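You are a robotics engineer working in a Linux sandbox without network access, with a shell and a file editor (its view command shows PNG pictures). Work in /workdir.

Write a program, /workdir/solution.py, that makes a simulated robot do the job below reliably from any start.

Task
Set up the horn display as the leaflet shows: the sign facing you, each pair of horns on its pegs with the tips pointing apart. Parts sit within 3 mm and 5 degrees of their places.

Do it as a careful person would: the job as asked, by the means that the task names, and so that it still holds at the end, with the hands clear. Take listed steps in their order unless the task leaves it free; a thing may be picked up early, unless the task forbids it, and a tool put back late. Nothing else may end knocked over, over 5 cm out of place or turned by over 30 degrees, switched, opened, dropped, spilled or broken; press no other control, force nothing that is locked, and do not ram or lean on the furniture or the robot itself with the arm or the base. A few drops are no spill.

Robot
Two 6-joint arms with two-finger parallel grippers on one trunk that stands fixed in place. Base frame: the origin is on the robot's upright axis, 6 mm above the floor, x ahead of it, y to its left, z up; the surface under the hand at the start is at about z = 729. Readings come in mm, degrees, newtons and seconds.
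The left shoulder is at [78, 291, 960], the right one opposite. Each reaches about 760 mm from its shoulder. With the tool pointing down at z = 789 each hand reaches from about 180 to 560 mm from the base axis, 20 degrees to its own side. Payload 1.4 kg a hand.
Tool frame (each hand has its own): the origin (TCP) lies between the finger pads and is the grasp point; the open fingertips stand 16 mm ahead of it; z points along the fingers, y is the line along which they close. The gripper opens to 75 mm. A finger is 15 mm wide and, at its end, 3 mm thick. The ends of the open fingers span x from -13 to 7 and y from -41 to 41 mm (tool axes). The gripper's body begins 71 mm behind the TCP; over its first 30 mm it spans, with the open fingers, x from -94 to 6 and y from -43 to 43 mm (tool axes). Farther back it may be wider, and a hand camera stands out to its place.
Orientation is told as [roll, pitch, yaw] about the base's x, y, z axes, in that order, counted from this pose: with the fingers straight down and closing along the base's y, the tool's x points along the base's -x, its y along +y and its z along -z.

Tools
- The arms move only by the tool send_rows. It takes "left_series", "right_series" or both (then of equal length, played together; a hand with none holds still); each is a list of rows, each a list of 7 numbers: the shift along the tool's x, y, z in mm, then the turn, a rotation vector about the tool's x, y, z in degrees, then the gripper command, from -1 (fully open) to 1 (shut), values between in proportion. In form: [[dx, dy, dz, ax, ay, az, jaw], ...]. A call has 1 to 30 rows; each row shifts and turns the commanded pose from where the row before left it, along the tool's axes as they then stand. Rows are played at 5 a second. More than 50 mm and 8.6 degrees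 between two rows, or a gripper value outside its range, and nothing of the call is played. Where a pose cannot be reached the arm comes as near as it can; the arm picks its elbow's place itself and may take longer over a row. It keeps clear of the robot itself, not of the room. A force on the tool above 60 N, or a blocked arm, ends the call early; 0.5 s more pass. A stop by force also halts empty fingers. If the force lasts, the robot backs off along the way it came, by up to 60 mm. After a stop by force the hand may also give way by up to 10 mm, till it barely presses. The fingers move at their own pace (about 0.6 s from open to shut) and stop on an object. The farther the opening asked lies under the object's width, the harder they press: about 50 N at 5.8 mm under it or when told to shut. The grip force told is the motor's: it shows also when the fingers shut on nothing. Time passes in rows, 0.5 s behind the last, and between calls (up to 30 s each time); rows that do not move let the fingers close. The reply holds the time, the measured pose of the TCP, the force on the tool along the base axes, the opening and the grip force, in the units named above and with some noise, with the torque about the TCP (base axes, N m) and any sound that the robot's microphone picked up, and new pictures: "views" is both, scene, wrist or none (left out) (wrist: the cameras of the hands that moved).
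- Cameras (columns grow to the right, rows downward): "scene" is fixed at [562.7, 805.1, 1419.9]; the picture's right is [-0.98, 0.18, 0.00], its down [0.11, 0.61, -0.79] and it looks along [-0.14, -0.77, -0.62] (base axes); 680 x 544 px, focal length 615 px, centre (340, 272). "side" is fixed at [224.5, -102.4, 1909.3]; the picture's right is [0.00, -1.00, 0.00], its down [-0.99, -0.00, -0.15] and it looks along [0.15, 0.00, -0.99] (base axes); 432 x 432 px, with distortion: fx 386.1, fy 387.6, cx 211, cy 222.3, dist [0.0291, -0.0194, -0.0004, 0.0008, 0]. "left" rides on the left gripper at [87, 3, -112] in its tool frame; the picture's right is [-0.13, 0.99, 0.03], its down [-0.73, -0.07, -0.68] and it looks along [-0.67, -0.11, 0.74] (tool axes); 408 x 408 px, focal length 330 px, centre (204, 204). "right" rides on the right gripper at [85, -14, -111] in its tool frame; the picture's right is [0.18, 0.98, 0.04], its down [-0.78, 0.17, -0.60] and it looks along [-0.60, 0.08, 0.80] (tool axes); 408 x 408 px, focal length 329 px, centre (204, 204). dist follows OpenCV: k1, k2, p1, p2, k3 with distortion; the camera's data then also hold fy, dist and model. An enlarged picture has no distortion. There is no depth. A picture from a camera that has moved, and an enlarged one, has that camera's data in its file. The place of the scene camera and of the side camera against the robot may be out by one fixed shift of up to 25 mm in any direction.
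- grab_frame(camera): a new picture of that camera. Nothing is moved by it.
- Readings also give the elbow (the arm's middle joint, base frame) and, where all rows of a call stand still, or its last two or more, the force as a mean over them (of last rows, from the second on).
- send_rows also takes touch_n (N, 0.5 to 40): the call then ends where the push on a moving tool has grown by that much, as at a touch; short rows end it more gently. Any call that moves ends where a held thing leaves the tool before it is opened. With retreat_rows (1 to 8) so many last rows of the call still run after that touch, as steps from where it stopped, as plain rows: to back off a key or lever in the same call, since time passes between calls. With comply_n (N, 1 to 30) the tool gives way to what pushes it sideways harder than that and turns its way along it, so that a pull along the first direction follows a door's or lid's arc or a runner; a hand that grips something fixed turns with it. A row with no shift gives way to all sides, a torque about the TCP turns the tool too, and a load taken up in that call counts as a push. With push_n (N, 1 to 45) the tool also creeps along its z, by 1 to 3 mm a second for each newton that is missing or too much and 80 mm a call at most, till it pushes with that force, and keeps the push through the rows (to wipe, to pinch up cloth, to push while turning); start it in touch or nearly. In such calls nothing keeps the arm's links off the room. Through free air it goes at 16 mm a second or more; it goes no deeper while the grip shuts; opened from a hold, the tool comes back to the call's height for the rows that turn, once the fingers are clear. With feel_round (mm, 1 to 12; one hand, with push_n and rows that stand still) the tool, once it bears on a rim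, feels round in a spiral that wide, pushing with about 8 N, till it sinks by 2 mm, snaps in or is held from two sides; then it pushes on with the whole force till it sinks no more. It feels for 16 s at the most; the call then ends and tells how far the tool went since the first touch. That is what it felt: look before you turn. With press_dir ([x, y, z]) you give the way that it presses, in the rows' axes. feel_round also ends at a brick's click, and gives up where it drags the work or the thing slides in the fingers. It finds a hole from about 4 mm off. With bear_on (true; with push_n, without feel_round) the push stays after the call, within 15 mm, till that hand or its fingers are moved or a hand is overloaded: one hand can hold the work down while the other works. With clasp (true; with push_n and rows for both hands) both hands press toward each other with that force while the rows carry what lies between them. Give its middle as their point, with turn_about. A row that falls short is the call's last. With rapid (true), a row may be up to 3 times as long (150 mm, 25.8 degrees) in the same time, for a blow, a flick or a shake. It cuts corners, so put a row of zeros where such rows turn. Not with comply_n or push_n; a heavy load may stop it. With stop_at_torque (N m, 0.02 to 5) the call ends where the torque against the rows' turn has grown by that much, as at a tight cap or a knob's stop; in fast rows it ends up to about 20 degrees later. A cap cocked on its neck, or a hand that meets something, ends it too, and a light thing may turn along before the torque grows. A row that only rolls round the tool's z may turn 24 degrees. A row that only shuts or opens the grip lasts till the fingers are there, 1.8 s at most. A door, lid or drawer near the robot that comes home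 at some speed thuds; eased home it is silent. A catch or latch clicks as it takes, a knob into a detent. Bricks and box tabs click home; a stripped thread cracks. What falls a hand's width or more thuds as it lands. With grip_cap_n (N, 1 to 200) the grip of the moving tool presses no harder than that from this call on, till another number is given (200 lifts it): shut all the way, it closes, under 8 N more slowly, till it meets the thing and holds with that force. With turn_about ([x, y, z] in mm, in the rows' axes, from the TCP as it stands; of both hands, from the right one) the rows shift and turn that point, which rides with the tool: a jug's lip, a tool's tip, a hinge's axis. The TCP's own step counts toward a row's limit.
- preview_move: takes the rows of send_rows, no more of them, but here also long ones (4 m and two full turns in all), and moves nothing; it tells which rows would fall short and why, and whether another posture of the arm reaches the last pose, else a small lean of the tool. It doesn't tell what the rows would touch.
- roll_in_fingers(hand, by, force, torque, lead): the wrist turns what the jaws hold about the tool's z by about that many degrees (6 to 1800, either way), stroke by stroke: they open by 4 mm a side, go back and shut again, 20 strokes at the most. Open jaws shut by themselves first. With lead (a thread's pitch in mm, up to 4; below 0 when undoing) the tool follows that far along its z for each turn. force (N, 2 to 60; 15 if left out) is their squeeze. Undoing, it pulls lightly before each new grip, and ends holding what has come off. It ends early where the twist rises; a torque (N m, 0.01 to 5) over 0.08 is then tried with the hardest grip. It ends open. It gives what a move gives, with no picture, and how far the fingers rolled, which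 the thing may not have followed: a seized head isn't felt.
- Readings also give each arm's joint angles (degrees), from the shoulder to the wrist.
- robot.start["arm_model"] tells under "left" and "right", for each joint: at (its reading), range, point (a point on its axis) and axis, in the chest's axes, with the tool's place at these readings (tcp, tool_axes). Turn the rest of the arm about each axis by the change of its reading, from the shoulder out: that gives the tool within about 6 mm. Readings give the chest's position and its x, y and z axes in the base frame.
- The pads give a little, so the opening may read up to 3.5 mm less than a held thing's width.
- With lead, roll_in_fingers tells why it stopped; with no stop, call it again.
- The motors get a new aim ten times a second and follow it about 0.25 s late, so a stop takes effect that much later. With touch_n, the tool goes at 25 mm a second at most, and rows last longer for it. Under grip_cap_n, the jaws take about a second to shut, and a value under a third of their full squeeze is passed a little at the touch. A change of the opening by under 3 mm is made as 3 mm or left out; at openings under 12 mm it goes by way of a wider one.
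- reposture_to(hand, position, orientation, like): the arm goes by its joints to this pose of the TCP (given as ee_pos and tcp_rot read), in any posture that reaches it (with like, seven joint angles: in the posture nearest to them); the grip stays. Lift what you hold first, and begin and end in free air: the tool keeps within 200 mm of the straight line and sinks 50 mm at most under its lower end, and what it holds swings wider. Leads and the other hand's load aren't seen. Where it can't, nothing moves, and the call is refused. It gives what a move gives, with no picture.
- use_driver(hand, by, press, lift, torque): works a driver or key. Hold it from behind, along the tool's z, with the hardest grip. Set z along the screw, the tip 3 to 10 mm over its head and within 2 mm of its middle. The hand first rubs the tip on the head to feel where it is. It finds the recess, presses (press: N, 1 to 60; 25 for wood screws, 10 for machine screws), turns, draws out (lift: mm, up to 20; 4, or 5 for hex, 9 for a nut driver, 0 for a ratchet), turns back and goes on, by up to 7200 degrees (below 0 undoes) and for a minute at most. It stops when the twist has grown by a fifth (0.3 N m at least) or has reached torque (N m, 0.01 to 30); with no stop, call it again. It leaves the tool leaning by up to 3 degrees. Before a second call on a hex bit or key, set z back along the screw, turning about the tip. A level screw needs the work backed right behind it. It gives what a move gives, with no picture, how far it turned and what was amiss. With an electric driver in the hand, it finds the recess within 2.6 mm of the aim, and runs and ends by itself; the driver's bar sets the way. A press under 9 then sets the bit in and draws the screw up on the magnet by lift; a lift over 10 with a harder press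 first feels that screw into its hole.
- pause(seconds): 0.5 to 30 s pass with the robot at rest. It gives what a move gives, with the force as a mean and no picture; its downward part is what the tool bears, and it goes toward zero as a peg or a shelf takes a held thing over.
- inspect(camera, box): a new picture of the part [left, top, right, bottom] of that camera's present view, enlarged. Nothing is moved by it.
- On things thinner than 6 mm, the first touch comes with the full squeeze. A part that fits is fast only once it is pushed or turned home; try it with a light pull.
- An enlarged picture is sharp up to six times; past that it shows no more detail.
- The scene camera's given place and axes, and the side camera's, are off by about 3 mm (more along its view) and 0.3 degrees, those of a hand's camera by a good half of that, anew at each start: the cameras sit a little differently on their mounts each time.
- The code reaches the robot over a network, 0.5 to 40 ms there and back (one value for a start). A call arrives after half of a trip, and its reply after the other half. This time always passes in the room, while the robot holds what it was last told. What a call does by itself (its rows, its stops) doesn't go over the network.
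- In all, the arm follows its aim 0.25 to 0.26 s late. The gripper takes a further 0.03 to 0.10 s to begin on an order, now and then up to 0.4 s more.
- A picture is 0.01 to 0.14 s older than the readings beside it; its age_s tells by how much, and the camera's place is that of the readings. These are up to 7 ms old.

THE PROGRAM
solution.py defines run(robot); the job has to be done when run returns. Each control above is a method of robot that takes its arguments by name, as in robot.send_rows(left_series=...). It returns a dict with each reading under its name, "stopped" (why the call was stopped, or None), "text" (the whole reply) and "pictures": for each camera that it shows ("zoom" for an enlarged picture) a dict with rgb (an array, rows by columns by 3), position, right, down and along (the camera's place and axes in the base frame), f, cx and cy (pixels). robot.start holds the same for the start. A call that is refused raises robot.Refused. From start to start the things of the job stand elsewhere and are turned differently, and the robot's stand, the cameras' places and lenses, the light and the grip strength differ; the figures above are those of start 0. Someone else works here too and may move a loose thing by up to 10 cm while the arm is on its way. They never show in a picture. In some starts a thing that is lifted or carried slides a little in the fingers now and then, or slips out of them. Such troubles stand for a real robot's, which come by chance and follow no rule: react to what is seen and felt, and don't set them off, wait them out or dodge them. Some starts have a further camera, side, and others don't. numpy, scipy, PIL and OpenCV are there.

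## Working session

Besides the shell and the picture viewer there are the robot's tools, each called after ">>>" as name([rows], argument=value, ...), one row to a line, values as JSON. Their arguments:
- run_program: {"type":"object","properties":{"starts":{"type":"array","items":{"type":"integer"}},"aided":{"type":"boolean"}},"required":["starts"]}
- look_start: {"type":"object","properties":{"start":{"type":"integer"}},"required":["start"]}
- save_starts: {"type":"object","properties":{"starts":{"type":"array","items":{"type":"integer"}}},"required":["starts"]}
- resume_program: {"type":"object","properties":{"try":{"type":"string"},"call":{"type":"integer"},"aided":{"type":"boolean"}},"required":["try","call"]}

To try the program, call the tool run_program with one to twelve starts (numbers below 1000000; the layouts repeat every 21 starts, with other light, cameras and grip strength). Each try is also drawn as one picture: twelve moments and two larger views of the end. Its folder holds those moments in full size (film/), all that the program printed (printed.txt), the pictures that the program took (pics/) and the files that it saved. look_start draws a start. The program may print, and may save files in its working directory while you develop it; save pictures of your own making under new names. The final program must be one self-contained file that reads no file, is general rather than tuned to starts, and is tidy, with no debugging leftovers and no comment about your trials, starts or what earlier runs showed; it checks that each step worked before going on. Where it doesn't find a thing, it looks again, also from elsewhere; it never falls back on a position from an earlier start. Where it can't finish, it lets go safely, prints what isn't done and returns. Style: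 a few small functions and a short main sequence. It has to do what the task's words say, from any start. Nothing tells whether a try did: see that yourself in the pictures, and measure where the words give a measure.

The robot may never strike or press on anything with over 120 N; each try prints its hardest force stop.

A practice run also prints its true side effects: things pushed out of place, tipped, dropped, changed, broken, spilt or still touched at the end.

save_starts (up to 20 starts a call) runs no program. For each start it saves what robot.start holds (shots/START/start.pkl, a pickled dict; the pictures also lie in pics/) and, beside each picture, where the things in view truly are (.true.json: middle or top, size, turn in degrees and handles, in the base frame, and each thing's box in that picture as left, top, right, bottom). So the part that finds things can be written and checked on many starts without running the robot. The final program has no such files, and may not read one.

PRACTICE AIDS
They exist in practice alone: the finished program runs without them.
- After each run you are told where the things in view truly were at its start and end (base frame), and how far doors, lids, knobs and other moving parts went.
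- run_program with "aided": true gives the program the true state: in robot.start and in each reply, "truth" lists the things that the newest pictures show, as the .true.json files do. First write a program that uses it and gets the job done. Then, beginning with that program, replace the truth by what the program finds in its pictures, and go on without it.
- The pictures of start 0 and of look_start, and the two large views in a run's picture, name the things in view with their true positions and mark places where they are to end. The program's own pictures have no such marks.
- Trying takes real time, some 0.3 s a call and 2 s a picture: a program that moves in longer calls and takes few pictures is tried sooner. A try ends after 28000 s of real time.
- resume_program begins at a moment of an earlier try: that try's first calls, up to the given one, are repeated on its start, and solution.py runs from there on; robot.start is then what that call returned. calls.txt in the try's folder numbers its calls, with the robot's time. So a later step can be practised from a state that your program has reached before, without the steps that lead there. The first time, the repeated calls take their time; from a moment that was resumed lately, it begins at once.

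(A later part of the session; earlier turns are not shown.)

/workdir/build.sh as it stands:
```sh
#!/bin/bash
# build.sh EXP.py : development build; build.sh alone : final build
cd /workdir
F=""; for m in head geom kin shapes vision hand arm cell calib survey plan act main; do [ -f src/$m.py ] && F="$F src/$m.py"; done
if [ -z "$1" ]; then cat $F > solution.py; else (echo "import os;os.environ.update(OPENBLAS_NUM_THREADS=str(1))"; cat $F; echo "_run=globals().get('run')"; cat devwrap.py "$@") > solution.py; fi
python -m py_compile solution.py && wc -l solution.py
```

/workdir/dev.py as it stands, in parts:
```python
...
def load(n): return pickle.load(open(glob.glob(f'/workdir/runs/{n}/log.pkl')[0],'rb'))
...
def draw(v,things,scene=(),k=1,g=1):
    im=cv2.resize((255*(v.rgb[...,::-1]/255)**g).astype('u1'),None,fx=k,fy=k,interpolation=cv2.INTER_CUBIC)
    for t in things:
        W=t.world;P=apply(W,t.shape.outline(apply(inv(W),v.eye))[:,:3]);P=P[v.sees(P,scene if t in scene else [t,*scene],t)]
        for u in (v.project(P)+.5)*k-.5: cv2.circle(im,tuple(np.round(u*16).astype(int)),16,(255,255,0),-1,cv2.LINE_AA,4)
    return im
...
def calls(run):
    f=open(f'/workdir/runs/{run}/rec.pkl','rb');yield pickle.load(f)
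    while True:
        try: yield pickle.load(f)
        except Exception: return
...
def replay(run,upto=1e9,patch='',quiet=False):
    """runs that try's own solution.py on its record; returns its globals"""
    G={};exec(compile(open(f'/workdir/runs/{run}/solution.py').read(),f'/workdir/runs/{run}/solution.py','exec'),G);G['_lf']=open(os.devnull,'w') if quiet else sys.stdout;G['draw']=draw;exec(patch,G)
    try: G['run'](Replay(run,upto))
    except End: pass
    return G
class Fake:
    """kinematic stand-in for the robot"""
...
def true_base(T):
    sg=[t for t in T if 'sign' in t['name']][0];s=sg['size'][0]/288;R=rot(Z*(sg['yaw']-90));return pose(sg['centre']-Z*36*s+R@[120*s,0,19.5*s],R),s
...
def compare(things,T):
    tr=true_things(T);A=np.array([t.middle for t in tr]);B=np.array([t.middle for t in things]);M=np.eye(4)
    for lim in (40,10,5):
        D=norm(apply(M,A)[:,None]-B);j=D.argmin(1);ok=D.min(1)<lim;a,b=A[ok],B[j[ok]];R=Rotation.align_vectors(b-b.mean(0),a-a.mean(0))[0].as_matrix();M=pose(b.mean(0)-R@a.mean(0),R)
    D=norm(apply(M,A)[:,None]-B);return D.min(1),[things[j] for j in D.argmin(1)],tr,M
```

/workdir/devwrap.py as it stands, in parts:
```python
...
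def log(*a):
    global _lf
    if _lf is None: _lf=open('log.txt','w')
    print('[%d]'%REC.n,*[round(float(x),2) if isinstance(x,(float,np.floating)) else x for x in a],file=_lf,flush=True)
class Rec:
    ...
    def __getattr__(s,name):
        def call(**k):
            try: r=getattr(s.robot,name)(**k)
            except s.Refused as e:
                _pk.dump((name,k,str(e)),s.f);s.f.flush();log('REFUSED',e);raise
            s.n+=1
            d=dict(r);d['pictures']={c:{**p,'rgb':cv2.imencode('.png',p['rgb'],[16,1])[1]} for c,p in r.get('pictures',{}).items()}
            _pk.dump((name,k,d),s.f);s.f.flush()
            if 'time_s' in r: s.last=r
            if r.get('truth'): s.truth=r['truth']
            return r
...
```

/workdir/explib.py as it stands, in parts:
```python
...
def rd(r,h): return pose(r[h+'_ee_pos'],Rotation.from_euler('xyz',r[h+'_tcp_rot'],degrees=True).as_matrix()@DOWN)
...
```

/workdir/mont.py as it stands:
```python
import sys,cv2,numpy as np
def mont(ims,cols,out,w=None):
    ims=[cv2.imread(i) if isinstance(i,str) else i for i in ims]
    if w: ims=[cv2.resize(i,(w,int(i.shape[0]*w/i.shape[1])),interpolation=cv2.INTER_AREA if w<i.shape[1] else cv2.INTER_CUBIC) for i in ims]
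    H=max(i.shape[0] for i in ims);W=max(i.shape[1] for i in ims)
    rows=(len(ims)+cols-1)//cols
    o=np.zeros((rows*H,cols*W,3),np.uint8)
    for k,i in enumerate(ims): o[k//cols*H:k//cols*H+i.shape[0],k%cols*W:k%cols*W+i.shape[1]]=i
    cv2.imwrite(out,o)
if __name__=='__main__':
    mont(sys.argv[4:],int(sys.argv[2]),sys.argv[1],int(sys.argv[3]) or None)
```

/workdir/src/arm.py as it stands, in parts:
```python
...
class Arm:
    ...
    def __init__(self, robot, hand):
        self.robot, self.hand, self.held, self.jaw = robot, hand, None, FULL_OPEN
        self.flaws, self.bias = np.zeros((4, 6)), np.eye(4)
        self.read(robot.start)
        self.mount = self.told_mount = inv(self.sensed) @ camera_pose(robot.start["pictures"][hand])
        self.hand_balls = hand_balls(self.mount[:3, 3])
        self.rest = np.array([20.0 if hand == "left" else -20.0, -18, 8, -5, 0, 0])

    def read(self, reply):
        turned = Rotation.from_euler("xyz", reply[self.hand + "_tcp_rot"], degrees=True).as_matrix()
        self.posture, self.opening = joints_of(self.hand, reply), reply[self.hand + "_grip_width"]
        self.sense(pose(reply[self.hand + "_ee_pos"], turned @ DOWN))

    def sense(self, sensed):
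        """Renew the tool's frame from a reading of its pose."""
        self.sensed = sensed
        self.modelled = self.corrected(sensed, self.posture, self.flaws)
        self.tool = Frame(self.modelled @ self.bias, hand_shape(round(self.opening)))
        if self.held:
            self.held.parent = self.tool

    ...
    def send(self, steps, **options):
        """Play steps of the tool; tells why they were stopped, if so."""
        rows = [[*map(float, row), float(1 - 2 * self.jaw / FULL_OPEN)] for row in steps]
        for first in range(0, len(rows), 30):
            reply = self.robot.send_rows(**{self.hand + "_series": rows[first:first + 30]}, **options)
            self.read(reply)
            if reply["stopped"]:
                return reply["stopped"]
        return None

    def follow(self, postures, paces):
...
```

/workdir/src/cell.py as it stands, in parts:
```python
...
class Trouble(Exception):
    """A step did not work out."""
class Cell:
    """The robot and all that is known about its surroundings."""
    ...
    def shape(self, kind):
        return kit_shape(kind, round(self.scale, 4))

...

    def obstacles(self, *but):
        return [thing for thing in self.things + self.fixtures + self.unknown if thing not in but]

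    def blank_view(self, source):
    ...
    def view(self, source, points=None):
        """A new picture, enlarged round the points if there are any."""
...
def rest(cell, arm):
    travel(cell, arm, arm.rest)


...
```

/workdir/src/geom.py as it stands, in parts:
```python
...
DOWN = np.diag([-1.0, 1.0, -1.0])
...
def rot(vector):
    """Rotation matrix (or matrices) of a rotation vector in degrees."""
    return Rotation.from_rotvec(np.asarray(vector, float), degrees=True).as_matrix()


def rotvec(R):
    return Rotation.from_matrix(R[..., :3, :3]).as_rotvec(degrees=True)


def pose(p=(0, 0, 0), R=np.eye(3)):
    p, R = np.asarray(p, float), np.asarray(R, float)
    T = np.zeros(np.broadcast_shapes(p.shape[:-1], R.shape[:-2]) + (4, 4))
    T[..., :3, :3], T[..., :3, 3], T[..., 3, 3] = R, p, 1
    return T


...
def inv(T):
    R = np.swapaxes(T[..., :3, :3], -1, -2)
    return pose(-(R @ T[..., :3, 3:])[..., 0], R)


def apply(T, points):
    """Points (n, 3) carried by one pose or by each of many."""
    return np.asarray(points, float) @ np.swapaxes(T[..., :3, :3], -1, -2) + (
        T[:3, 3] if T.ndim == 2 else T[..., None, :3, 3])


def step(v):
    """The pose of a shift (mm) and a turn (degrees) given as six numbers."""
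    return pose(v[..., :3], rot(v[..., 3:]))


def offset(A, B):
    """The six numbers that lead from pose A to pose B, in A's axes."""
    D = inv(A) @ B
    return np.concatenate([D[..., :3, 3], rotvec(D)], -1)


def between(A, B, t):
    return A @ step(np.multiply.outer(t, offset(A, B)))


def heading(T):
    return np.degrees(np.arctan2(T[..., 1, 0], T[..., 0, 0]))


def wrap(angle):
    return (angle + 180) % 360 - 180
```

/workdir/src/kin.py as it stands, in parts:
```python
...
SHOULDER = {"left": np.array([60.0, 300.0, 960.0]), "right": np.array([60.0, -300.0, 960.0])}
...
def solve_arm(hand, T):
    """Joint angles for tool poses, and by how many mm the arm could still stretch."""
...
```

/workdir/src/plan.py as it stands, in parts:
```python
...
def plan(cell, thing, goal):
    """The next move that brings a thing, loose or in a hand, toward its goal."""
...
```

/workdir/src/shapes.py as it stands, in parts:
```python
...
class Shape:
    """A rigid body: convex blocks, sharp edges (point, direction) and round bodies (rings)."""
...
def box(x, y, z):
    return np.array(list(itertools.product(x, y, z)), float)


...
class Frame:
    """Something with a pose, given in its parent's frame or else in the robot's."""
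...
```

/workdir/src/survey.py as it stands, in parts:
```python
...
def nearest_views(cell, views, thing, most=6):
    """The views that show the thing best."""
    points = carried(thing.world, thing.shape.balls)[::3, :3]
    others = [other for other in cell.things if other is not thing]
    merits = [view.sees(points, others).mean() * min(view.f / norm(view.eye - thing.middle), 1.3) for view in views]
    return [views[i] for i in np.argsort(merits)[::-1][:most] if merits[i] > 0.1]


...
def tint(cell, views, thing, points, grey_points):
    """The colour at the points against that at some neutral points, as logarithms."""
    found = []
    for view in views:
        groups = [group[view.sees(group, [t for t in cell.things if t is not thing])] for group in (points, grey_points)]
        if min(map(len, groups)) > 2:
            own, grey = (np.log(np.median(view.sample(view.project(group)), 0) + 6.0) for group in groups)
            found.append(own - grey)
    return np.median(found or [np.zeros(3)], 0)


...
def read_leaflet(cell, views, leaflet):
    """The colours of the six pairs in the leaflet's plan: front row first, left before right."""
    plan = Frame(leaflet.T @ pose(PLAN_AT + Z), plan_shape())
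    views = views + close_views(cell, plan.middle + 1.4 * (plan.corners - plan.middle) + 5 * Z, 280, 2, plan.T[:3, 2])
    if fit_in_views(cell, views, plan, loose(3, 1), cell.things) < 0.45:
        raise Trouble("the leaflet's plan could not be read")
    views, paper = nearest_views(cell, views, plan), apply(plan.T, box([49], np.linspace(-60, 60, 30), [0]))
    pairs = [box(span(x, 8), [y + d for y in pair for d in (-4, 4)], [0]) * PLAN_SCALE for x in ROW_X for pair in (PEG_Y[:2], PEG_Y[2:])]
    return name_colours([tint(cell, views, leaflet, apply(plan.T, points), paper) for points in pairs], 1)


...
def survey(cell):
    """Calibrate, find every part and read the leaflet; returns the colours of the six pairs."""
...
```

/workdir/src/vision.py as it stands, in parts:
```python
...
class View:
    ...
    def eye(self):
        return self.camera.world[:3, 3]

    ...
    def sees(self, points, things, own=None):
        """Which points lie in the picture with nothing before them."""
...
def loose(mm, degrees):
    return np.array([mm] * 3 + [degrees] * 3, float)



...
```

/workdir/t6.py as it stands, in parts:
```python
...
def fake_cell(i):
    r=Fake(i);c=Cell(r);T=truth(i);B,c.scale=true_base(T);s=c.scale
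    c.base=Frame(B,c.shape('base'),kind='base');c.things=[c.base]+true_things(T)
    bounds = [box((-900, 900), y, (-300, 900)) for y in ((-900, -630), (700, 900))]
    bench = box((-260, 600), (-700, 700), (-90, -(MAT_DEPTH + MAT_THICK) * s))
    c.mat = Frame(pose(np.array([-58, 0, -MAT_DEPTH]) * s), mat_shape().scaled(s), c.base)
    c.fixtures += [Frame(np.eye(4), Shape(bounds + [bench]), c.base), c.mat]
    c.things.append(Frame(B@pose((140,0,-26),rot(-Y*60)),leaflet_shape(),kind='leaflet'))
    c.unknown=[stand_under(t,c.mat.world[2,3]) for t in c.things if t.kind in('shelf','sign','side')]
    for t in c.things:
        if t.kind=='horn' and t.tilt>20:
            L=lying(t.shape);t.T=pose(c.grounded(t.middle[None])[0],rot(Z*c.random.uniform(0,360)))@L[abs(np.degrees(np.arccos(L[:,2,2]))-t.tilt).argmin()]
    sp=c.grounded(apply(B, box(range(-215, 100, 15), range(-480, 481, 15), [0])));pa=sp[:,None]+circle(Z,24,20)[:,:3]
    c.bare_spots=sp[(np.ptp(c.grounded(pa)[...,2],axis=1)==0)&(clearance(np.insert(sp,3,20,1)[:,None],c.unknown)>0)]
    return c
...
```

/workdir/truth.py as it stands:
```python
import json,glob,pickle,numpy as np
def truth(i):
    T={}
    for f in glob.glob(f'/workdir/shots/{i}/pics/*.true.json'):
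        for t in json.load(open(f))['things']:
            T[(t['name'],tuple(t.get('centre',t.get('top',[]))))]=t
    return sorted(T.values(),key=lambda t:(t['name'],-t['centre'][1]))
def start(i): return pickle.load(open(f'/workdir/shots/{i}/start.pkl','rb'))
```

```bash
cd /workdir && cat >> devwrap.py <<'E'

def dump_state(cell,name,**extra):
    import sys,types
    def fr(f): return dict(T=f.T,kind=f.kind,colour=f.colour,parent=f.parent is not None,blocks=f.shape.blocks,edges=f.shape.edges)
    _pk.dump(dict(n=REC.n,scale=cell.scale,things=[fr(t) for t in cell.things],fixtures=[fr(t) for t in cell.fixtures],unknown=[fr(t) for t in cell.unknown],mounted=[cell.things.index(t) for t in cell.mounted],
       cameras=cell.cameras,bare=cell.bare_spots,arms=[(a.flaws,a.mount,a.told_mount) for a in cell.arms],pics={k:{**p,'rgb':p['rgb']*0} for k,p in cell.robot.start['pictures'].items()},**extra),open(name,'wb'))
def load_state(robot,path):
    d=_pk.load(open(path,'rb'));robot.start=dict(robot.start,pictures=d['pics'])
    if 'left_ee_pos' not in robot.start: robot.start=dict(robot.pause(seconds=0.5),pictures=d['pics'])
    cell=Cell(robot);cell.scale=d['scale'];cell.cameras=d['cameras'];cell.bare_spots=d['bare']
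    def fr(f):
        t=Frame(f['T'],cell.shape(f['kind']) if f['kind'] in('base',*KIT) else Shape(f['blocks'],f['edges']),cell.base if f['parent'] else None,f['kind']);t.colour=f['colour'];return t
    cell.things=[fr(f) for f in d['things']];cell.base=cell.things[0];cell.fixtures=[fr(f) for f in d['fixtures']];cell.mat=cell.fixtures[-1];cell.unknown=[fr(f) for f in d['unknown']];cell.mounted=[cell.things[i] for i in d['mounted']]
    for a,(a.flaws,a.mount,a.told_mount) in zip(cell.arms,d['arms']): a.sense(a.sensed)
    return cell,d
E
cat > exp5.py <<'E'
def main(robot):
    global cell
    cell=Cell(robot)
    colours=survey(cell)
    print(colours,len(cell.things),list(cell.cameras),len(cell.bare_spots),REC.last['time_s'])
    for a in cell.arms: rest(cell,a)
    robot.pause(seconds=0.5)
    dump_state(cell,'state.pkl',colours=colours)
E
./build.sh exp5.py; cat calls.txt 2>/dev/null | head -3; head -20 runs/009_start0/calls.txt; du -sh runs; df -h . | tail -1
```

```text
1536 solution.py
1 0.8 s send_rows
2 0.8 s grab_frame
3 2.6 s send_rows
4 3.3 s send_rows
5 3.3 s grab_frame
6 4.7 s send_rows
7 4.8 s inspect
8 5.8 s send_rows
9 10.7 s send_rows
10 10.7 s inspect
11 12.4 s send_rows
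12 12.4 s inspect
13 13.9 s send_rows
14 13.9 s inspect
15 15.7 s send_rows
16 15.8 s inspect
17 16.9 s send_rows
18 16.9 s inspect
19 18.2 s send_rows
20 18.2 s inspect
701M	runs
/dev/vda        252G  2.2G   80G   3% /
```

>>> run_program(starts=[0,1,2,3], aided=true)

```text
start 0: the program ran to its end; ended at 227 s after 126 calls; force stops 0; side effects: none; picture: runs/010_start0/film.png
truly, at the start (base frame, mm): stepped side middle [581.0, 58.0, 823.0], turned 83.0 degrees; peg shelf middle [382.0, 53.0, 759.0], turned -97.0 degrees; stepped side middle [529.0, -338.0, 823.0], turned 83.0 degrees; peg shelf middle [338.0, -283.0, 759.0], turned 83.0 degrees; stall sign middle [418.0, -123.0, 778.0], turned 83.0 degrees; black stall horn middle [613.0, 270.0, 774.0], turned 154.0 degrees; black stall horn middle [479.0, 203.0, 774.0], turned -156.0 degrees; red stall horn middle [625.0, 124.0, 774.0], turned -162.0 degrees; red stall horn middle [467.0, -536.0, 774.0], turned -13.0 degrees; gold stall horn middle [508.0, 369.0, 741.0], turned -162.0 degrees; gold stall horn middle [571.0, 123.0, 774.0], turned -146.0 degrees; green stall horn middle [532.0, -513.0, 774.0], turned 92.0 degrees; green stall horn middle [415.0, -316.0, 774.0], turned -17.0 degrees; white stall horn middle [358.0, -515.0, 774.0], turned 61.0 degrees; white stall horn middle [663.0, -549.0, 745.0], turned -96.0 degrees; blue stall horn middle [678.0, 232.0, 774.0], turned 124.0 degrees
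truly, at the end (base frame, mm): stepped side middle [581.0, 58.0, 823.0], turned 83.0 degrees; peg shelf middle [382.0, 53.0, 759.0], turned -97.0 degrees; stepped side middle [529.0, -338.0, 823.0], turned 83.0 degrees; peg shelf middle [338.0, -283.0, 759.0], turned 83.0 degrees; stall sign middle [418.0, -123.0, 778.0], turned 83.0 degrees; black stall horn middle [613.0, 270.0, 774.0], turned 154.0 degrees; black stall horn middle [479.0, 203.0, 774.0], turned -156.0 degrees; red stall horn middle [625.0, 124.0, 774.0], turned -162.0 degrees; red stall horn middle [467.0, -536.0, 774.0], turned -13.0 degrees; gold stall horn middle [508.0, 369.0, 741.0], turned -162.0 degrees; gold stall horn middle [571.0, 123.0, 774.0], turned -146.0 degrees; green stall horn middle [532.0, -513.0, 774.0], turned 92.0 degrees; green stall horn middle [415.0, -316.0, 774.0], turned -17.0 degrees; white stall horn middle [358.0, -515.0, 774.0], turned 61.0 degrees; white stall horn middle [663.0, -549.0, 745.0], turned -96.0 degrees; blue stall horn middle [678.0, 232.0, 774.0], turned 124.0 degrees
['white', 'blue', 'gold', 'green', 'black', 'red'] 19 ['scene', 'side'] 330 222.6
calls 126 real 221 cpu 57 MB 192

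start 1: the program ran to its end; ended at 209 s after 120 calls; force stops 0; side effects: none; picture: runs/010_start1/film.png
truly, at the start (base frame, mm): stepped side middle [600.0, 113.0, 818.0], turned 88.0 degrees; peg shelf middle [378.0, 122.0, 759.0], turned 99.0 degrees; stepped side middle [560.0, -238.0, 818.0], turned 86.0 degrees; peg shelf middle [380.0, -199.0, 759.0], turned -94.0 degrees; stall sign middle [444.0, -45.0, 777.0], turned 86.0 degrees; black stall horn middle [674.0, 352.0, 763.0], turned -151.0 degrees; black stall horn middle [580.0, 283.0, 773.0], turned -138.0 degrees; red stall horn middle [583.0, -442.0, 773.0], turned -134.0 degrees; red stall horn middle [639.0, 270.0, 773.0], turned 68.0 degrees; gold stall horn middle [472.0, 253.0, 773.0], turned 83.0 degrees; gold stall horn middle [448.0, -476.0, 763.0], turned -5.0 degrees; green stall horn middle [471.0, -327.0, 773.0], turned 74.0 degrees; green stall horn middle [610.0, 366.0, 763.0], turned -103.0 degrees; white stall horn middle [556.0, -382.0, 773.0], turned -72.0 degrees; white stall horn middle [349.0, -403.0, 773.0], turned -119.0 degrees; blue stall horn middle [504.0, -453.0, 763.0], turned -53.0 degrees
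truly, at the end (base frame, mm): stepped side middle [600.0, 113.0, 818.0], turned 88.0 degrees; peg shelf middle [378.0, 122.0, 759.0], turned 99.0 degrees; stepped side middle [560.0, -238.0, 818.0], turned 86.0 degrees; peg shelf middle [380.0, -199.0, 759.0], turned -94.0 degrees; stall sign middle [444.0, -45.0, 777.0], turned 86.0 degrees; black stall horn middle [674.0, 352.0, 763.0], turned -151.0 degrees; black stall horn middle [580.0, 283.0, 773.0], turned -138.0 degrees; red stall horn middle [583.0, -442.0, 773.0], turned -134.0 degrees; red stall horn middle [639.0, 270.0, 773.0], turned 68.0 degrees; gold stall horn middle [472.0, 253.0, 773.0], turned 83.0 degrees; gold stall horn middle [448.0, -476.0, 763.0], turned -5.0 degrees; green stall horn middle [471.0, -327.0, 773.0], turned 74.0 degrees; green stall horn middle [610.0, 366.0, 763.0], turned -103.0 degrees; white stall horn middle [556.0, -382.0, 773.0], turned -72.0 degrees; white stall horn middle [349.0, -403.0, 773.0], turned -119.0 degrees; blue stall horn middle [504.0, -453.0, 763.0], turned -53.0 degrees
['white', 'blue', 'gold', 'green', 'black', 'red'] 19 ['scene', 'side'] 373 205.2
calls 120 real 192 cpu 42 MB 183

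start 2: the program ran to its end; ended at 183 s after 110 calls; force stops 0; side effects: none; picture: runs/010_start2/film.png
truly, at the start (base frame, mm): stepped side middle [506.0, 3.0, 823.0], turned 84.0 degrees; peg shelf middle [320.0, -6.0, 763.0], turned 84.0 degrees; stepped side middle [457.0, -386.0, 823.0], turned 87.0 degrees; peg shelf middle [288.0, -323.0, 763.0], turned -96.0 degrees; stall sign middle [358.0, -170.0, 781.0], turned 84.0 degrees; black stall horn middle [339.0, -444.0, 777.0], turned -34.0 degrees; black stall horn middle [399.0, -434.0, 777.0], turned -108.0 degrees; red stall horn middle [377.0, -602.0, 767.0], turned 113.0 degrees; red stall horn middle [412.0, 249.0, 767.0], turned -92.0 degrees; blue stall horn middle [329.0, 185.0, 777.0], turned -119.0 degrees; blue stall horn middle [391.0, 6.0, 777.0], turned -117.0 degrees; green stall horn middle [557.0, 127.0, 777.0], turned 3.0 degrees; green stall horn middle [528.0, -519.0, 777.0], turned -106.0 degrees; white stall horn middle [363.0, -511.0, 777.0], turned -140.0 degrees; white stall horn middle [456.0, 116.0, 777.0], turned -164.0 degrees; gold stall horn middle [549.0, 188.0, 777.0], turned -160.0 degrees
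truly, at the end (base frame, mm): stepped side middle [506.0, 3.0, 823.0], turned 84.0 degrees; peg shelf middle [320.0, -6.0, 763.0], turned 84.0 degrees; stepped side middle [457.0, -386.0, 823.0], turned 87.0 degrees; peg shelf middle [288.0, -323.0, 763.0], turned -96.0 degrees; stall sign middle [358.0, -170.0, 781.0], turned 84.0 degrees; black stall horn middle [339.0, -444.0, 777.0], turned -34.0 degrees; black stall horn middle [399.0, -434.0, 777.0], turned -108.0 degrees; red stall horn middle [377.0, -602.0, 767.0], turned 113.0 degrees; red stall horn middle [412.0, 249.0, 767.0], turned -92.0 degrees; blue stall horn middle [329.0, 185.0, 777.0], turned -119.0 degrees; blue stall horn middle [391.0, 6.0, 777.0], turned -117.0 degrees; green stall horn middle [557.0, 127.0, 777.0], turned 3.0 degrees; green stall horn middle [528.0, -519.0, 777.0], turned -106.0 degrees; white stall horn middle [363.0, -511.0, 777.0], turned -140.0 degrees; white stall horn middle [456.0, 116.0, 777.0], turned -164.0 degrees; gold stall horn middle [549.0, 188.0, 777.0], turned -160.0 degrees
['white', 'gold', 'blue', 'green', 'black', 'red'] 19 ['scene', 'side'] 323 179.6
calls 110 real 177 cpu 42 MB 184

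start 3: the program ran to its end; ended at 183 s after 115 calls; force stops 0; side effects: none; picture: runs/010_start3/film.png
truly, at the start (base frame, mm): stepped side middle [490.0, 98.0, 829.0], turned 90.0 degrees; peg shelf middle [295.0, 69.0, 767.0], turned 82.0 degrees; stepped side middle [428.0, -291.0, 829.0], turned 79.0 degrees; peg shelf middle [250.0, -257.0, 767.0], turned 82.0 degrees; stall sign middle [346.0, -84.0, 785.0], turned 82.0 degrees; black stall horn middle [365.0, 106.0, 782.0], turned 81.0 degrees; black stall horn middle [533.0, 178.0, 782.0], turned -60.0 degrees; red stall horn middle [340.0, -502.0, 782.0], turned -104.0 degrees; red stall horn middle [564.0, 297.0, 771.0], turned -143.0 degrees; gold stall horn middle [506.0, -415.0, 782.0], turned -141.0 degrees; gold stall horn middle [476.0, -488.0, 782.0], turned -73.0 degrees; green stall horn middle [317.0, -355.0, 782.0], turned -92.0 degrees; green stall horn middle [384.0, -341.0, 782.0], turned -107.0 degrees; white stall horn middle [486.0, 248.0, 782.0], turned 173.0 degrees; white stall horn middle [440.0, 185.0, 782.0], turned 173.0 degrees; blue stall horn middle [272.0, -565.0, 750.0], turned -61.0 degrees
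truly, at the end (base frame, mm): stepped side middle [490.0, 98.0, 829.0], turned 90.0 degrees; peg shelf middle [295.0, 69.0, 767.0], turned 82.0 degrees; stepped side middle [428.0, -291.0, 829.0], turned 79.0 degrees; peg shelf middle [250.0, -257.0, 767.0], turned 82.0 degrees; stall sign middle [346.0, -84.0, 785.0], turned 82.0 degrees; black stall horn middle [365.0, 106.0, 782.0], turned 81.0 degrees; black stall horn middle [533.0, 178.0, 782.0], turned -60.0 degrees; red stall horn middle [340.0, -502.0, 782.0], turned -104.0 degrees; red stall horn middle [564.0, 297.0, 771.0], turned -143.0 degrees; gold stall horn middle [506.0, -415.0, 782.0], turned -141.0 degrees; gold stall horn middle [476.0, -488.0, 782.0], turned -73.0 degrees; green stall horn middle [317.0, -355.0, 782.0], turned -92.0 degrees; green stall horn middle [384.0, -341.0, 782.0], turned -107.0 degrees; white stall horn middle [486.0, 248.0, 782.0], turned 173.0 degrees; white stall horn middle [440.0, 185.0, 782.0], turned 173.0 degrees; blue stall horn middle [272.0, -565.0, 750.0], turned -61.0 degrees
):
  File "solution.py", line 1508, in run
    try: main(REC)
         ~~~~^^^^^
  File "solution.py", line 1532, in main
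    colours=survey(cell)
  File "solution.py", line 1280, in survey
    return read_leaflet(cell, views, leaflet)
  File "solution.py", line 1236, in read_leaflet
    raise Trouble("the leaflet's plan could not be read")
<run_path>.Trouble: the leaflet's plan could not be read

calls 115 real 188 cpu 51 MB 191
```

```bash
cd /workdir && cat > t9.py <<'E'
# compare state.pkl of runs with the truth
from dev import *
exec(open('devwrap.py').read())
for run in sys.argv[1:]:
    i=int(run.split('start')[1]);c,d=load_state(Fake(i),f'runs/{run}/state.pkl');T=truth(i)
    e,m,tr,M=compare([t for t in c.things if t.kind in KIT],T)
    print(run,'scale %.3f/%.3f'%(c.scale,true_base(T)[1]),'M',offset(np.eye(4),M),d['colours'])
    print(' '.join('%s%s:%.1f/%.0f'%(b.kind[:2] if b.kind!='horn' else b.colour,'' if b.kind!='horn' or a.colour==b.colour else '!!'+a.colour,x,wrap(heading(a.T)-heading(M@b.T))) for x,a,b in zip(e,m,tr)))
E
python t9.py 010_start0 010_start1 010_start2
cat > tmp/a.py <<'E'
from dev import *
G=replay('010_start3',patch='''
_f=fit_in_views
def fit_in_views(cell,views,thing,sigma,scene):
    r=_f(cell,views,thing,sigma,scene)
    if thing.kind=='':
        print('plan mark',r)
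        for i,v in enumerate(nearest_views(cell,views,thing)): cv2.imwrite('/workdir/tmp/v%d.png'%i,draw(v,[thing,[t for t in cell.things if t.kind=='leaflet'][0]],cell.things))
        import sys;sys.exit()
    return r
''')
E
rm -f tmp/v*.png tmp/m.png; PYTHONPATH=. python tmp/a.py; python mont.py tmp/m.png 3 400 tmp/v?.png
```

```text
010_start0 scale 1.034/1.038 M [-5.  -2.3  5.1 -0.1 -0.1  1.7] ['white', 'blue', 'gold', 'green', 'black', 'red']
black:0.9/-1 black:1.8/2 blue:1.8/2 gold:0.9/155 gold:1.7/-0 green:1.8/-1 green:1.6/-1 sh:0.6/180 sh:0.8/-0 red:1.6/-1 red:0.8/-0 si:0.6/-0 si:1.7/-1 si:1.7/-0 white:2.2/-2 white:1.7/40
010_start1 scale 0.965/0.965 M [ 4.6  0.8 -0.   0.1 -0.1 -1.5] ['white', 'blue', 'gold', 'green', 'black', 'red']
black:2.0/2 black:1.9/1 blue:1.6/1 gold:1.8/4 gold:1.8/-4 green:1.1/1 green:1.2/-2 sh:0.9/-180 sh:1.9/-180 red:1.8/4 red:2.2/2 si:2.3/0 si:1.1/1 si:0.3/0 white:2.1/1 white:2.4/1
010_start2 scale 0.973/0.976 M [-8.5  2.8  2.7 -0.2 -0.1 -2.1] ['white', 'gold', 'blue', 'green', 'black', 'red']
black:0.8/0 black:1.1/1 blue:0.7/-0 blue:0.7/-1 gold:1.1/0 green:0.9/-1 green:1.7/-1 sh:1.4/0 sh:1.5/180 red:0.4/-0 red:1.1/-2 si:1.2/0 si:0.8/1 si:2.8/-0 white:3.5/1 white:3.0/2Traceback (most recent call last):
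  File "/workdir/tmp/a.py", line 1, in <module>
    from dev import *
  File "/workdir/dev.py", line 5, in <module>
    if os.path.exists(f'/workdir/src/{_f}.py'): exec(compile(open(f'/workdir/src/{_f}.py').read(),f'/workdir/src/{_f}.py','exec'))
                                                ~~~~^^^^^^^^^^^^^^^^^^^^^^^^^^^^^^^^^^^^^^^^^^^^^^^^^^^^^^^^^^^^^^^^^^^^^^^^^^^^^^
  File "/workdir/src/head.py", line 5, in <module>
    import cv2
ModuleNotFoundError: No module named 'cv2'
[ WARN:0@0.005] global loadsave.cpp:275 findDecoder imread_('tmp/v?.png'): can't open/read file: check file path/integrity
Traceback (most recent call last):
  File "/workdir/mont.py", line 11, in <module>
    mont(sys.argv[4:],int(sys.argv[2]),sys.argv[1],int(sys.argv[3]) or None)
    ~~~~^^^^^^^^^^^^^^^^^^^^^^^^^^^^^^^^^^^^^^^^^^^^^^^^^^^^^^^^^^^^^^^^^^^^
  File "/workdir/mont.py", line 4, in mont
    if w: ims=[cv2.resize(i,(w,int(i.shape[0]*w/i.shape[1])),interpolation=cv2.INTER_AREA if w<i.shape[1] else cv2.INTER_CUBIC) for i in ims]
                                   ^^^^^^^
AttributeError: 'NoneType' object has no attribute 'shape'
```

```bash
cd /workdir && python - < tmp/a.py; python mont.py tmp/m.png 3 400 tmp/v?.png
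```

```text
plan mark 0.0[ WARN:0@0.004] global loadsave.cpp:275 findDecoder imread_('tmp/v?.png'): can't open/read file: check file path/integrity
Traceback (most recent call last):
  File "/workdir/mont.py", line 11, in <module>
    mont(sys.argv[4:],int(sys.argv[2]),sys.argv[1],int(sys.argv[3]) or None)
    ~~~~^^^^^^^^^^^^^^^^^^^^^^^^^^^^^^^^^^^^^^^^^^^^^^^^^^^^^^^^^^^^^^^^^^^^
  File "/workdir/mont.py", line 4, in mont
    if w: ims=[cv2.resize(i,(w,int(i.shape[0]*w/i.shape[1])),interpolation=cv2.INTER_AREA if w<i.shape[1] else cv2.INTER_CUBIC) for i in ims]
                                   ^^^^^^^
AttributeError: 'NoneType' object has no attribute 'shape'
```

```bash
cd /workdir && python - <<'E'
from dev import *
it=calls('010_start0');s=next(it);aim={h:rd(s,h) for h in SHOULDER}
for n,(name,k,r) in enumerate(it):
    if name=='send_rows':
        for h in SHOULDER:
            if h+'_series' in k:
                for row in k[h+'_series']: aim[h]=aim[h]@step(np.array(row[:6]))
                T=rd(r,h)
                if n%3==0: print(n,h,T[:3,3],T[:3,3]-aim[h][:3,3],rotvec(T@inv(aim[h])),'dq',(solve_arm(h,T)[0]-solve_arm(h,aim[h])[0]).round(2).tolist(),r[h+'_ft_force'])
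print(r['text'][:1500])
E
```

```text
0 left [295.  155.7 997.2] [ 0.  -0.1  0. ] [0. 0. 0.] dq [-0.02, 0.01, -0.01, 0.0, 0.0, 0.02] [-0.2, -0.6, 0.8]
3 right [ 263.9 -459.4  961.9] [0. 0. 0.] [0. 0. 0.] dq [0.0, 0.0, 0.0, 0.0, 0.0, 0.0] [0.3, -0.1, -0.3]
9 left [354.  -66.3 980.5] [0.2 0.  0.2] [ 0.1 -0.   0.1] dq [-0.02, 0.14, -0.3, 0.26, 0.13, 0.04] [-1.4, 1.6, -0.8]
15 left [ 536.6  131.7 1012.9] [-0.1 -0.2 -0.1] [-0.1  0.2  0.1] dq [0.01, 0.09, -0.15, 0.12, -0.11, 0.16] [-1.9, 0.0, -1.5]
21 left [ 527.2  -18.7 1007.8] [0.8 1.9 1.1] [ 0.2 -0.1  0.2] dq [0.14, -0.11, -0.04, 0.13, 0.2, -0.11] [-0.7, -0.3, -0.1]
24 right [ 434.7 -103.5  971.5] [0.9 1.7 0.1] [-0.   0.   0.2] dq [0.17, 0.54, -0.9, 0.39, -0.01, 0.08] [-1.5, -1.0, -0.6]
33 right [ 394.4 -241.7 1006.1] [-0.3  0.4 -0.3] [0.2 0.3 0.2] dq [-0.06, 0.11, -0.13, 0.2, 0.33, 0.13] [1.0, 0.2, 0.6]
39 right [ 537.9 -231.2  993. ] [-0.8  0.2 -1.6] [-0.3 -0.1  0.2] dq [0.06, -0.2, 0.58, -0.39, -0.26, 0.2] [-1.8, 0.5, -0.2]
45 right [ 538.9 -369.9  975.3] [-0.3  0.7 -0.5] [-0.   0.1  0.3] dq [0.06, 0.12, -0.13, 0.21, -0.02, 0.26] [2.0, -1.1, 0.0]
51 right [ 481.5 -357.1  982.7] [ 1.3  1.3 -1.1] [0.3 0.1 0.1] dq [0.1, 0.46, -0.47, 0.18, 0.23, -0.08] [-0.9, -0.3, -0.9]
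57 right [ 374.8 -545.7  985.5] [-1.1  1.6 -0.3] [-0.3 -0.2  0.1] dq [0.04, -0.81, 1.27, -0.8, -0.05, 0.08] [-1.6, 2.0, -0.2]
63 right [ 455.6 -580.   984.9] [0.5 0.9 0.9] [-0.  -0.1 -0. ] dq [0.13, -0.09, -0.04, 0.03, -0.05, -0.17] [-0.8, 0.4, -0.7]
66 left [352.9 132.4 997.3] [-1.7  0.   1. ] [ 0.2 -0.   0.2] dq [-0.22, -0.27, 0.12, 0.18, 0.27, 0.41] [-1.9, 0.6, -0.4]
72 left [ 600.3  117.1 1046.5] [-1.  -0.4 -1.1] [ 0.   0.1 -0.1] dq [-0.07, -0.32, 0.74, -0.31, -0.03, -0.0] [-2.9, 1.5, -0.9]
81 left [485.1 131.1 977.7] [-0.8  0.8  0.5] [-0.3 -0.1  0.1] dq [0.08, -0.53, 0.69, -0.44, -0.21, 0.02] [-1.2, 0.8, -1.8]
87 left [533.  223.7 985.8] [ 0.9 -1.5  2. ] [ 0.1 -0.3 -0. ] dq [-0.23, 0.04, -0.5, 0.12, 0.19, 0.17] [1.4, 0.9, 1.2]
93 left [496.2 348.6 883.8] [-1.6 -0.5  1.2] [-0.1 -0.3  0.3] dq [-0.05, -0.65, 0.84, -0.34, -0.05, 0.35] [0.6, -1.6, 0.3]
99 left [ 239.2  364.4 1069.8] [ 1.3 -0.7  1. ] [0.1 0.  0.1] dq [-0.44, 0.26, -0.41, 0.12, 0.25, 0.51] [0.6, 0.4, -0.3]
102 right [ 598.3 -544.2  890.2] [-0.1  1.4  0.5] [ 0.1 -0.2 -0. ] dq [0.1, -0.45, 0.76, -0.45, 0.1, -0.2] [-2.1, 0.5, 0.0]
120 right [ 622.5 -296.5  902.9] [-1.5  2.  -2.6] [-0.2  0.3  0.2] dq [0.24, -0.17, 0.74, -0.31, -0.24, 0.09] [-3.0, 0.3, 0.6]
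time_s: 226.8
left_ee_pos: [239.1, 364.5, 1069.8]
left_tcp_rot: [-0.2, -14.9, 20.2]
left_ft_force: [1.2, 0.2, 0.5]
left_mean force: [0.19, 0.15, 0.47]
left_torque: [0.01, -0.01, 0.0]
left_grip_width: 75.0
left_grasp_force: 0.1
left_joint angles: [-19.9, -17.6, 0.0, 97.5, 85.1, 89.9, 0.3]
left_elbow: [4.0, 279.7, 1211.9]
right_ee_pos: [238.4, -364.4, 1069.2]
right_tcp_rot: [-0.1, -15.3, -20.2]
right_ft_force: [-0.6, -0.1, -0.6]
right_mean force: [-0.04, -0.02, -0.63]
right_torque: [0.0, -0.01, 0.0]
right_grip_width: 75.0
right_grasp_force: 0.1
right_joint angles: [-19.8, -18.1, 0.0, 98.0, 84.8, 90.2, 0.4]
right_elbow: [1.8, -279.1, 1210.9]
chest position: [-0.2, 0.1, 959.9]
chest axes: [[1.0, 0.0, 0.0], [0.0, 1.0, 0.0], [0.0, 0.0, 1.0]]
```

```bash
cd /workdir && python - <<'E'
import re
s=open('src/arm.py').read()
s=s.replace('''        self.mount = self.told_mount =''','''        self.aim = self.sensed
        self.mount = self.told_mount =''')
s=s.replace('''            self.read(reply)
            if reply["stopped"]:
                return''','''            self.read(reply)
            self.aim = functools.reduce(np.matmul, step(steps[first:first + 30]), self.aim)
            if reply["stopped"]:
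                self.aim = self.sensed
                return''')
open('src/arm.py','w').write(s)
s=open('src/survey.py').read()
s=s.replace('''    if fit_in_views(cell, views, plan, loose(3, 1), cell.things) < 0.45:
        raise Trouble("the leaflet's plan could not be read")
    views, paper = nearest_views(cell, views, plan), apply(plan.T, box([49], np.linspace(-60, 60, 30), [0]))
''','''    views = nearest_views(cell, views, plan)
    if fit_in_views(cell, views, plan, loose(3, 1), cell.others(leaflet)) < 0.45:
        raise Trouble("the leaflet's plan could not be read")
    paper = apply(plan.T, box([49], np.linspace(-60, 60, 30), [0]))
''')
s=s.replace('''    others = [other for other in cell.things if other is not thing]
    merits = [view.sees(points, others)''','''    merits = [view.sees(points, cell.others(thing))''')
s=s.replace('[t for t in cell.things if t is not thing]','cell.others(thing)')
open('src/survey.py','w').write(s)
s=open('src/cell.py').read()
s=s.replace('''    def obstacles(self, *but):
        return [thing for thing in self.things + self.fixtures + self.unknown if thing not in but]
''','''    def others(self, thing):
        return [other for other in self.things if other is not thing]

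    def obstacles(self, thing=None):
        return self.others(thing) + self.fixtures + self.unknown
''')
open('src/cell.py','w').write(s)
E
cat > exp6.py <<'E'
def main(robot):
    cell=Cell(robot);a=cell.arms[0]
    def err(): return (a.sensed[:3,3]-a.aim[:3,3]).round(1).tolist()
    def to(T,n=1,**k):
        P=between(a.aim,T,np.linspace(0,1,n+1));a.send(offset(P[:-1],P[1:]),**k)
    for p,tl in (((450,50,950),10),((560,0,960),35)):
        T=pose(p,rot(-Z*30)@rot(-Y*tl)@DOWN)
        to(T,14);log('arrive',err())
        for i in range(6): a.read(robot.pause(seconds=0.5));log('pause',err())
        for i in range(6): to(a.aim);log('zero',err())
        for d in [(0,0,-.5)]*4+[(.5,0,0)]*3+[(-.5,0,0)]*3+[(0,1,0),(0,-1,0),(0,0,-5),(0,0,5),(0,0,-5)]:
            to(pose(d)@a.aim);log('step',d,err())
        for n in (2,5,10,25):
          for d in [(0,0,15),(0,0,-15)]:
            to(pose(d)@a.aim,n);log('slow',n,d,err())
        for k in range(3):
            to(pose((0,0,20))@T,2)
            to(T,4)
            for i in range(6):
                log('loop',(a.sensed[:3,3]-T[:3,3]),rotvec(a.sensed@inv(T)));to(between(a.sensed,T,0.7)@inv(a.sensed)@a.aim)
E
./build.sh exp6.py
```

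```text
1554 solution.py
```

>>> run_program(starts=[2], aided=true)

```text
start 2: the program ran to its end; ended at 130 s after 120 calls; force stops 0; side effects: none; picture: runs/011_start2/film.png
truly, at the start (base frame, mm): stepped side middle [506.0, 3.0, 823.0], turned 84.0 degrees; peg shelf middle [320.0, -6.0, 763.0], turned 84.0 degrees; stepped side middle [457.0, -386.0, 823.0], turned 87.0 degrees; peg shelf middle [288.0, -323.0, 763.0], turned -96.0 degrees; stall sign middle [358.0, -170.0, 781.0], turned 84.0 degrees; black stall horn middle [339.0, -444.0, 777.0], turned -34.0 degrees; black stall horn middle [399.0, -434.0, 777.0], turned -108.0 degrees; red stall horn middle [377.0, -602.0, 767.0], turned 113.0 degrees; red stall horn middle [412.0, 249.0, 767.0], turned -92.0 degrees; blue stall horn middle [329.0, 185.0, 777.0], turned -119.0 degrees; blue stall horn middle [391.0, 6.0, 777.0], turned -117.0 degrees; green stall horn middle [557.0, 127.0, 777.0], turned 3.0 degrees; green stall horn middle [528.0, -519.0, 777.0], turned -106.0 degrees; white stall horn middle [363.0, -511.0, 777.0], turned -140.0 degrees; white stall horn middle [456.0, 116.0, 777.0], turned -164.0 degrees; gold stall horn middle [549.0, 188.0, 777.0], turned -160.0 degrees
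truly, at the end (base frame, mm): stepped side middle [506.0, 3.0, 823.0], turned 84.0 degrees; peg shelf middle [320.0, -6.0, 763.0], turned 84.0 degrees; stepped side middle [457.0, -386.0, 823.0], turned 87.0 degrees; peg shelf middle [288.0, -323.0, 763.0], turned -96.0 degrees; stall sign middle [358.0, -170.0, 781.0], turned 84.0 degrees; black stall horn middle [339.0, -444.0, 777.0], turned -34.0 degrees; black stall horn middle [399.0, -434.0, 777.0], turned -108.0 degrees; red stall horn middle [377.0, -602.0, 767.0], turned 113.0 degrees; red stall horn middle [412.0, 249.0, 767.0], turned -92.0 degrees; blue stall horn middle [329.0, 185.0, 777.0], turned -119.0 degrees; blue stall horn middle [391.0, 6.0, 777.0], turned -117.0 degrees; green stall horn middle [557.0, 127.0, 777.0], turned 3.0 degrees; green stall horn middle [528.0, -519.0, 777.0], turned -106.0 degrees; white stall horn middle [363.0, -511.0, 777.0], turned -140.0 degrees; white stall horn middle [456.0, 116.0, 777.0], turned -164.0 degrees; gold stall horn middle [549.0, 188.0, 777.0], turned -160.0 degrees
calls 120 real 82 cpu 1 MB 107
```

```bash
cd /workdir && cut -d' ' -f2- runs/011_start2/log.txt | paste - - - | sed 's/, /,/g'
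```

```text
arrive [-1.2,-0.1,1.4]	pause [-1.2,-0.1,1.7]	pause [-1.2,-0.1,1.7]
pause [-1.2,-0.1,1.7]	pause [-1.2,-0.1,1.7]	pause [-1.2,-0.1,1.7]
pause [-1.2,-0.1,1.7]	zero [-1.2,-0.1,1.7]	zero [-1.2,-0.1,1.7]
zero [-1.2,-0.1,1.7]	zero [-1.2,-0.1,1.7]	zero [-1.2,-0.1,1.7]
zero [-1.2,-0.1,1.7]	step (0,0,-0.5) [-1.4,-0.3,1.1]	step (0,0,-0.5) [-1.5,-0.3,1.6]
step (0,0,-0.5) [-0.5,-0.4,0.8]	step (0,0,-0.5) [-0.5,-0.3,1.1]	step (0.5,0,0) [-1.0,-0.3,1.1]
step (0.5,0,0) [-1.5,-0.3,1.1]	step (0.5,0,0) [-1.0,-0.5,0.6]	step (-0.5,0,0) [-0.5,-0.5,0.5]
step (-0.5,0,0) [-0.7,-0.3,-0.2]	step (-0.5,0,0) [-0.2,-0.3,-0.2]	step (0,1,0) [-1.5,-0.3,-1.3]
step (0,-1,0) [-1.2,0.4,-1.0]	step (0,0,-5) [-1.1,0.0,-0.1]	step (0,0,5) [-0.9,-0.4,0.3]
step (0,0,-5) [-0.9,0.3,0.0]	slow 2 (0,0,15) [-1.3,-0.8,0.1]	slow 2 (0,0,-15) [-0.8,-0.3,-0.1]
slow 5 (0,0,15) [-0.2,-0.4,1.1]	slow 5 (0,0,-15) [-1.0,0.6,-0.7]	slow 10 (0,0,15) [-0.5,0.0,0.9]
slow 10 (0,0,-15) [-0.3,0.0,0.2]	slow 25 (0,0,15) [-0.1,-0.5,0.2]	slow 25 (0,0,-15) [-0.2,-0.1,0.7]
loop [-0.9  0.1 -0.6] [ 0.1  0.1 -0.1]	loop [-0.1 -0.2  0.3] [-0.1 -0.1 -0.1]	loop [-0.1 -0.2  0.4] [-0.1 -0.1 -0.1]
loop [-0.2  0.7  0.2] [-0. -0. -0.]	loop [ 0.6 -0.6  0.1] [-0.1 -0.2 -0.1]	loop [-0.4  1.  -0.7] [0.1 0.4 0.3]
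loop [-1.1  1.1 -0.3] [0.1 0.3 0.2]	loop [-0.7 -0.4 -0.1] [-0.1 -0.1 -0.1]	loop [ 0.7 -0.1  1.4] [-0.2 -0.2 -0.1]
loop [ 0.3  0.4 -0.3] [-0.   0.1 -0. ]	loop [-0.5 -0.4 -1. ] [ 0.1  0.2 -0.1]	loop [ 0.8  0.2 -0.2] [-0.1  0.  -0. ]
loop [-0.9  1.  -0.3] [ 0.   0.2 -0. ]	loop [ 0.  -0.2  1. ] [-0.1  0.  -0.1]	loop [0.4 0.3 1.3] [-0.1 -0.  -0. ]
loop [-0.1  0.3 -0.3] [-0.1  0.  -0. ]	loop [-0.1  0.3 -0.3] [-0.1  0.  -0. ]	loop [-0.3 -0.4 -0.1] [ 0.2 -0.  -0.1]
arrive [-1.6,0.4,0.8]	pause [-1.5,0.5,1.0]	pause [-1.5,0.5,1.0]
pause [-1.5,0.5,1.0]	pause [-1.5,0.5,1.0]	pause [-1.5,0.5,1.0]
pause [-1.5,0.5,1.0]	zero [-1.5,0.5,1.0]	zero [-1.5,0.5,1.0]
zero [-1.5,0.5,1.0]	zero [-1.5,0.5,1.0]	zero [-1.5,0.5,1.0]
zero [-1.5,0.5,1.0]	step (0,0,-0.5) [-2.1,0.6,-0.8]	step (0,0,-0.5) [-2.1,0.6,-0.5]
step (0,0,-0.5) [-1.7,0.5,0.0]	step (0,0,-0.5) [-1.8,0.5,0.2]	step (0.5,0,0) [-2.3,0.5,0.2]
step (0.5,0,0) [-1.8,-0.2,0.7]	step (0.5,0,0) [-2.3,-0.2,0.2]	step (-0.5,0,0) [-1.8,-0.2,0.2]
step (-0.5,0,0) [-1.3,-0.2,0.2]	step (-0.5,0,0) [-0.7,1.2,-1.0]	step (0,1,0) [-1.0,1.0,-0.4]
step (0,-1,0) [-1.4,1.6,-1.1]	step (0,0,-5) [-1.5,0.7,-0.8]	step (0,0,5) [0.1,0.9,0.3]
step (0,0,-5) [-1.0,1.0,-1.1]	slow 2 (0,0,15) [-1.1,1.2,0.2]	slow 2 (0,0,-15) [-0.9,1.3,-1.0]
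slow 5 (0,0,15) [-0.9,0.8,0.3]	slow 5 (0,0,-15) [-1.3,1.1,-1.5]	slow 10 (0,0,15) [-0.0,0.5,1.6]
slow 10 (0,0,-15) [-0.9,1.7,-1.5]	slow 25 (0,0,15) [-2.1,1.3,-0.9]	slow 25 (0,0,-15) [-1.4,0.8,-1.1]
loop [-2.7  2.1 -5.1] [ 0.1  0.2 -0.1]	loop [-0.7 -0.4  1.1] [-0.1 -0.2 -0.2]	loop [-0.2  0.5  0.6] [-0.1 -0.2 -0.1]
loop [ 0.5 -0.8 -0.4] [-0.1  0.2  0.2]	loop [-0.1  0.8 -3.4] [0.1 0.4 0.3]	loop [0.3 0.1 0.1] [-0.1 -0.1 -0. ]
loop [-1.9  1.3 -6.1] [ 0.   0.1 -0. ]	loop [-0.2  0.1  1.4] [-0.2 -0.3 -0. ]	loop [ 0.5  0.3 -0.3] [-0. -0.  0.]
loop [-0.6  0.1 -2.2] [ 0.1  0.3 -0. ]	loop [-0.5 -0.7  1.7] [-0.1 -0.1 -0.1]	loop [-0.4  0.9 -2.1] [ 0.1  0.2 -0. ]
loop [-1.5  1.1 -5.5] [ 0.1  0.2 -0. ]	loop [0.2 0.  1.1] [-0.1 -0.2  0. ]	loop [-0.9  0.7 -2.4] [ 0.1  0.2 -0. ]
loop [ 0.4 -0.4  1.9] [-0.1 -0.2  0. ]	loop [ 0.5 -0.2  1.7] [-0.1 -0.2  0. ]	loop [-0.7  0.2 -3.4] [ 0.1  0.3 -0. ]
```

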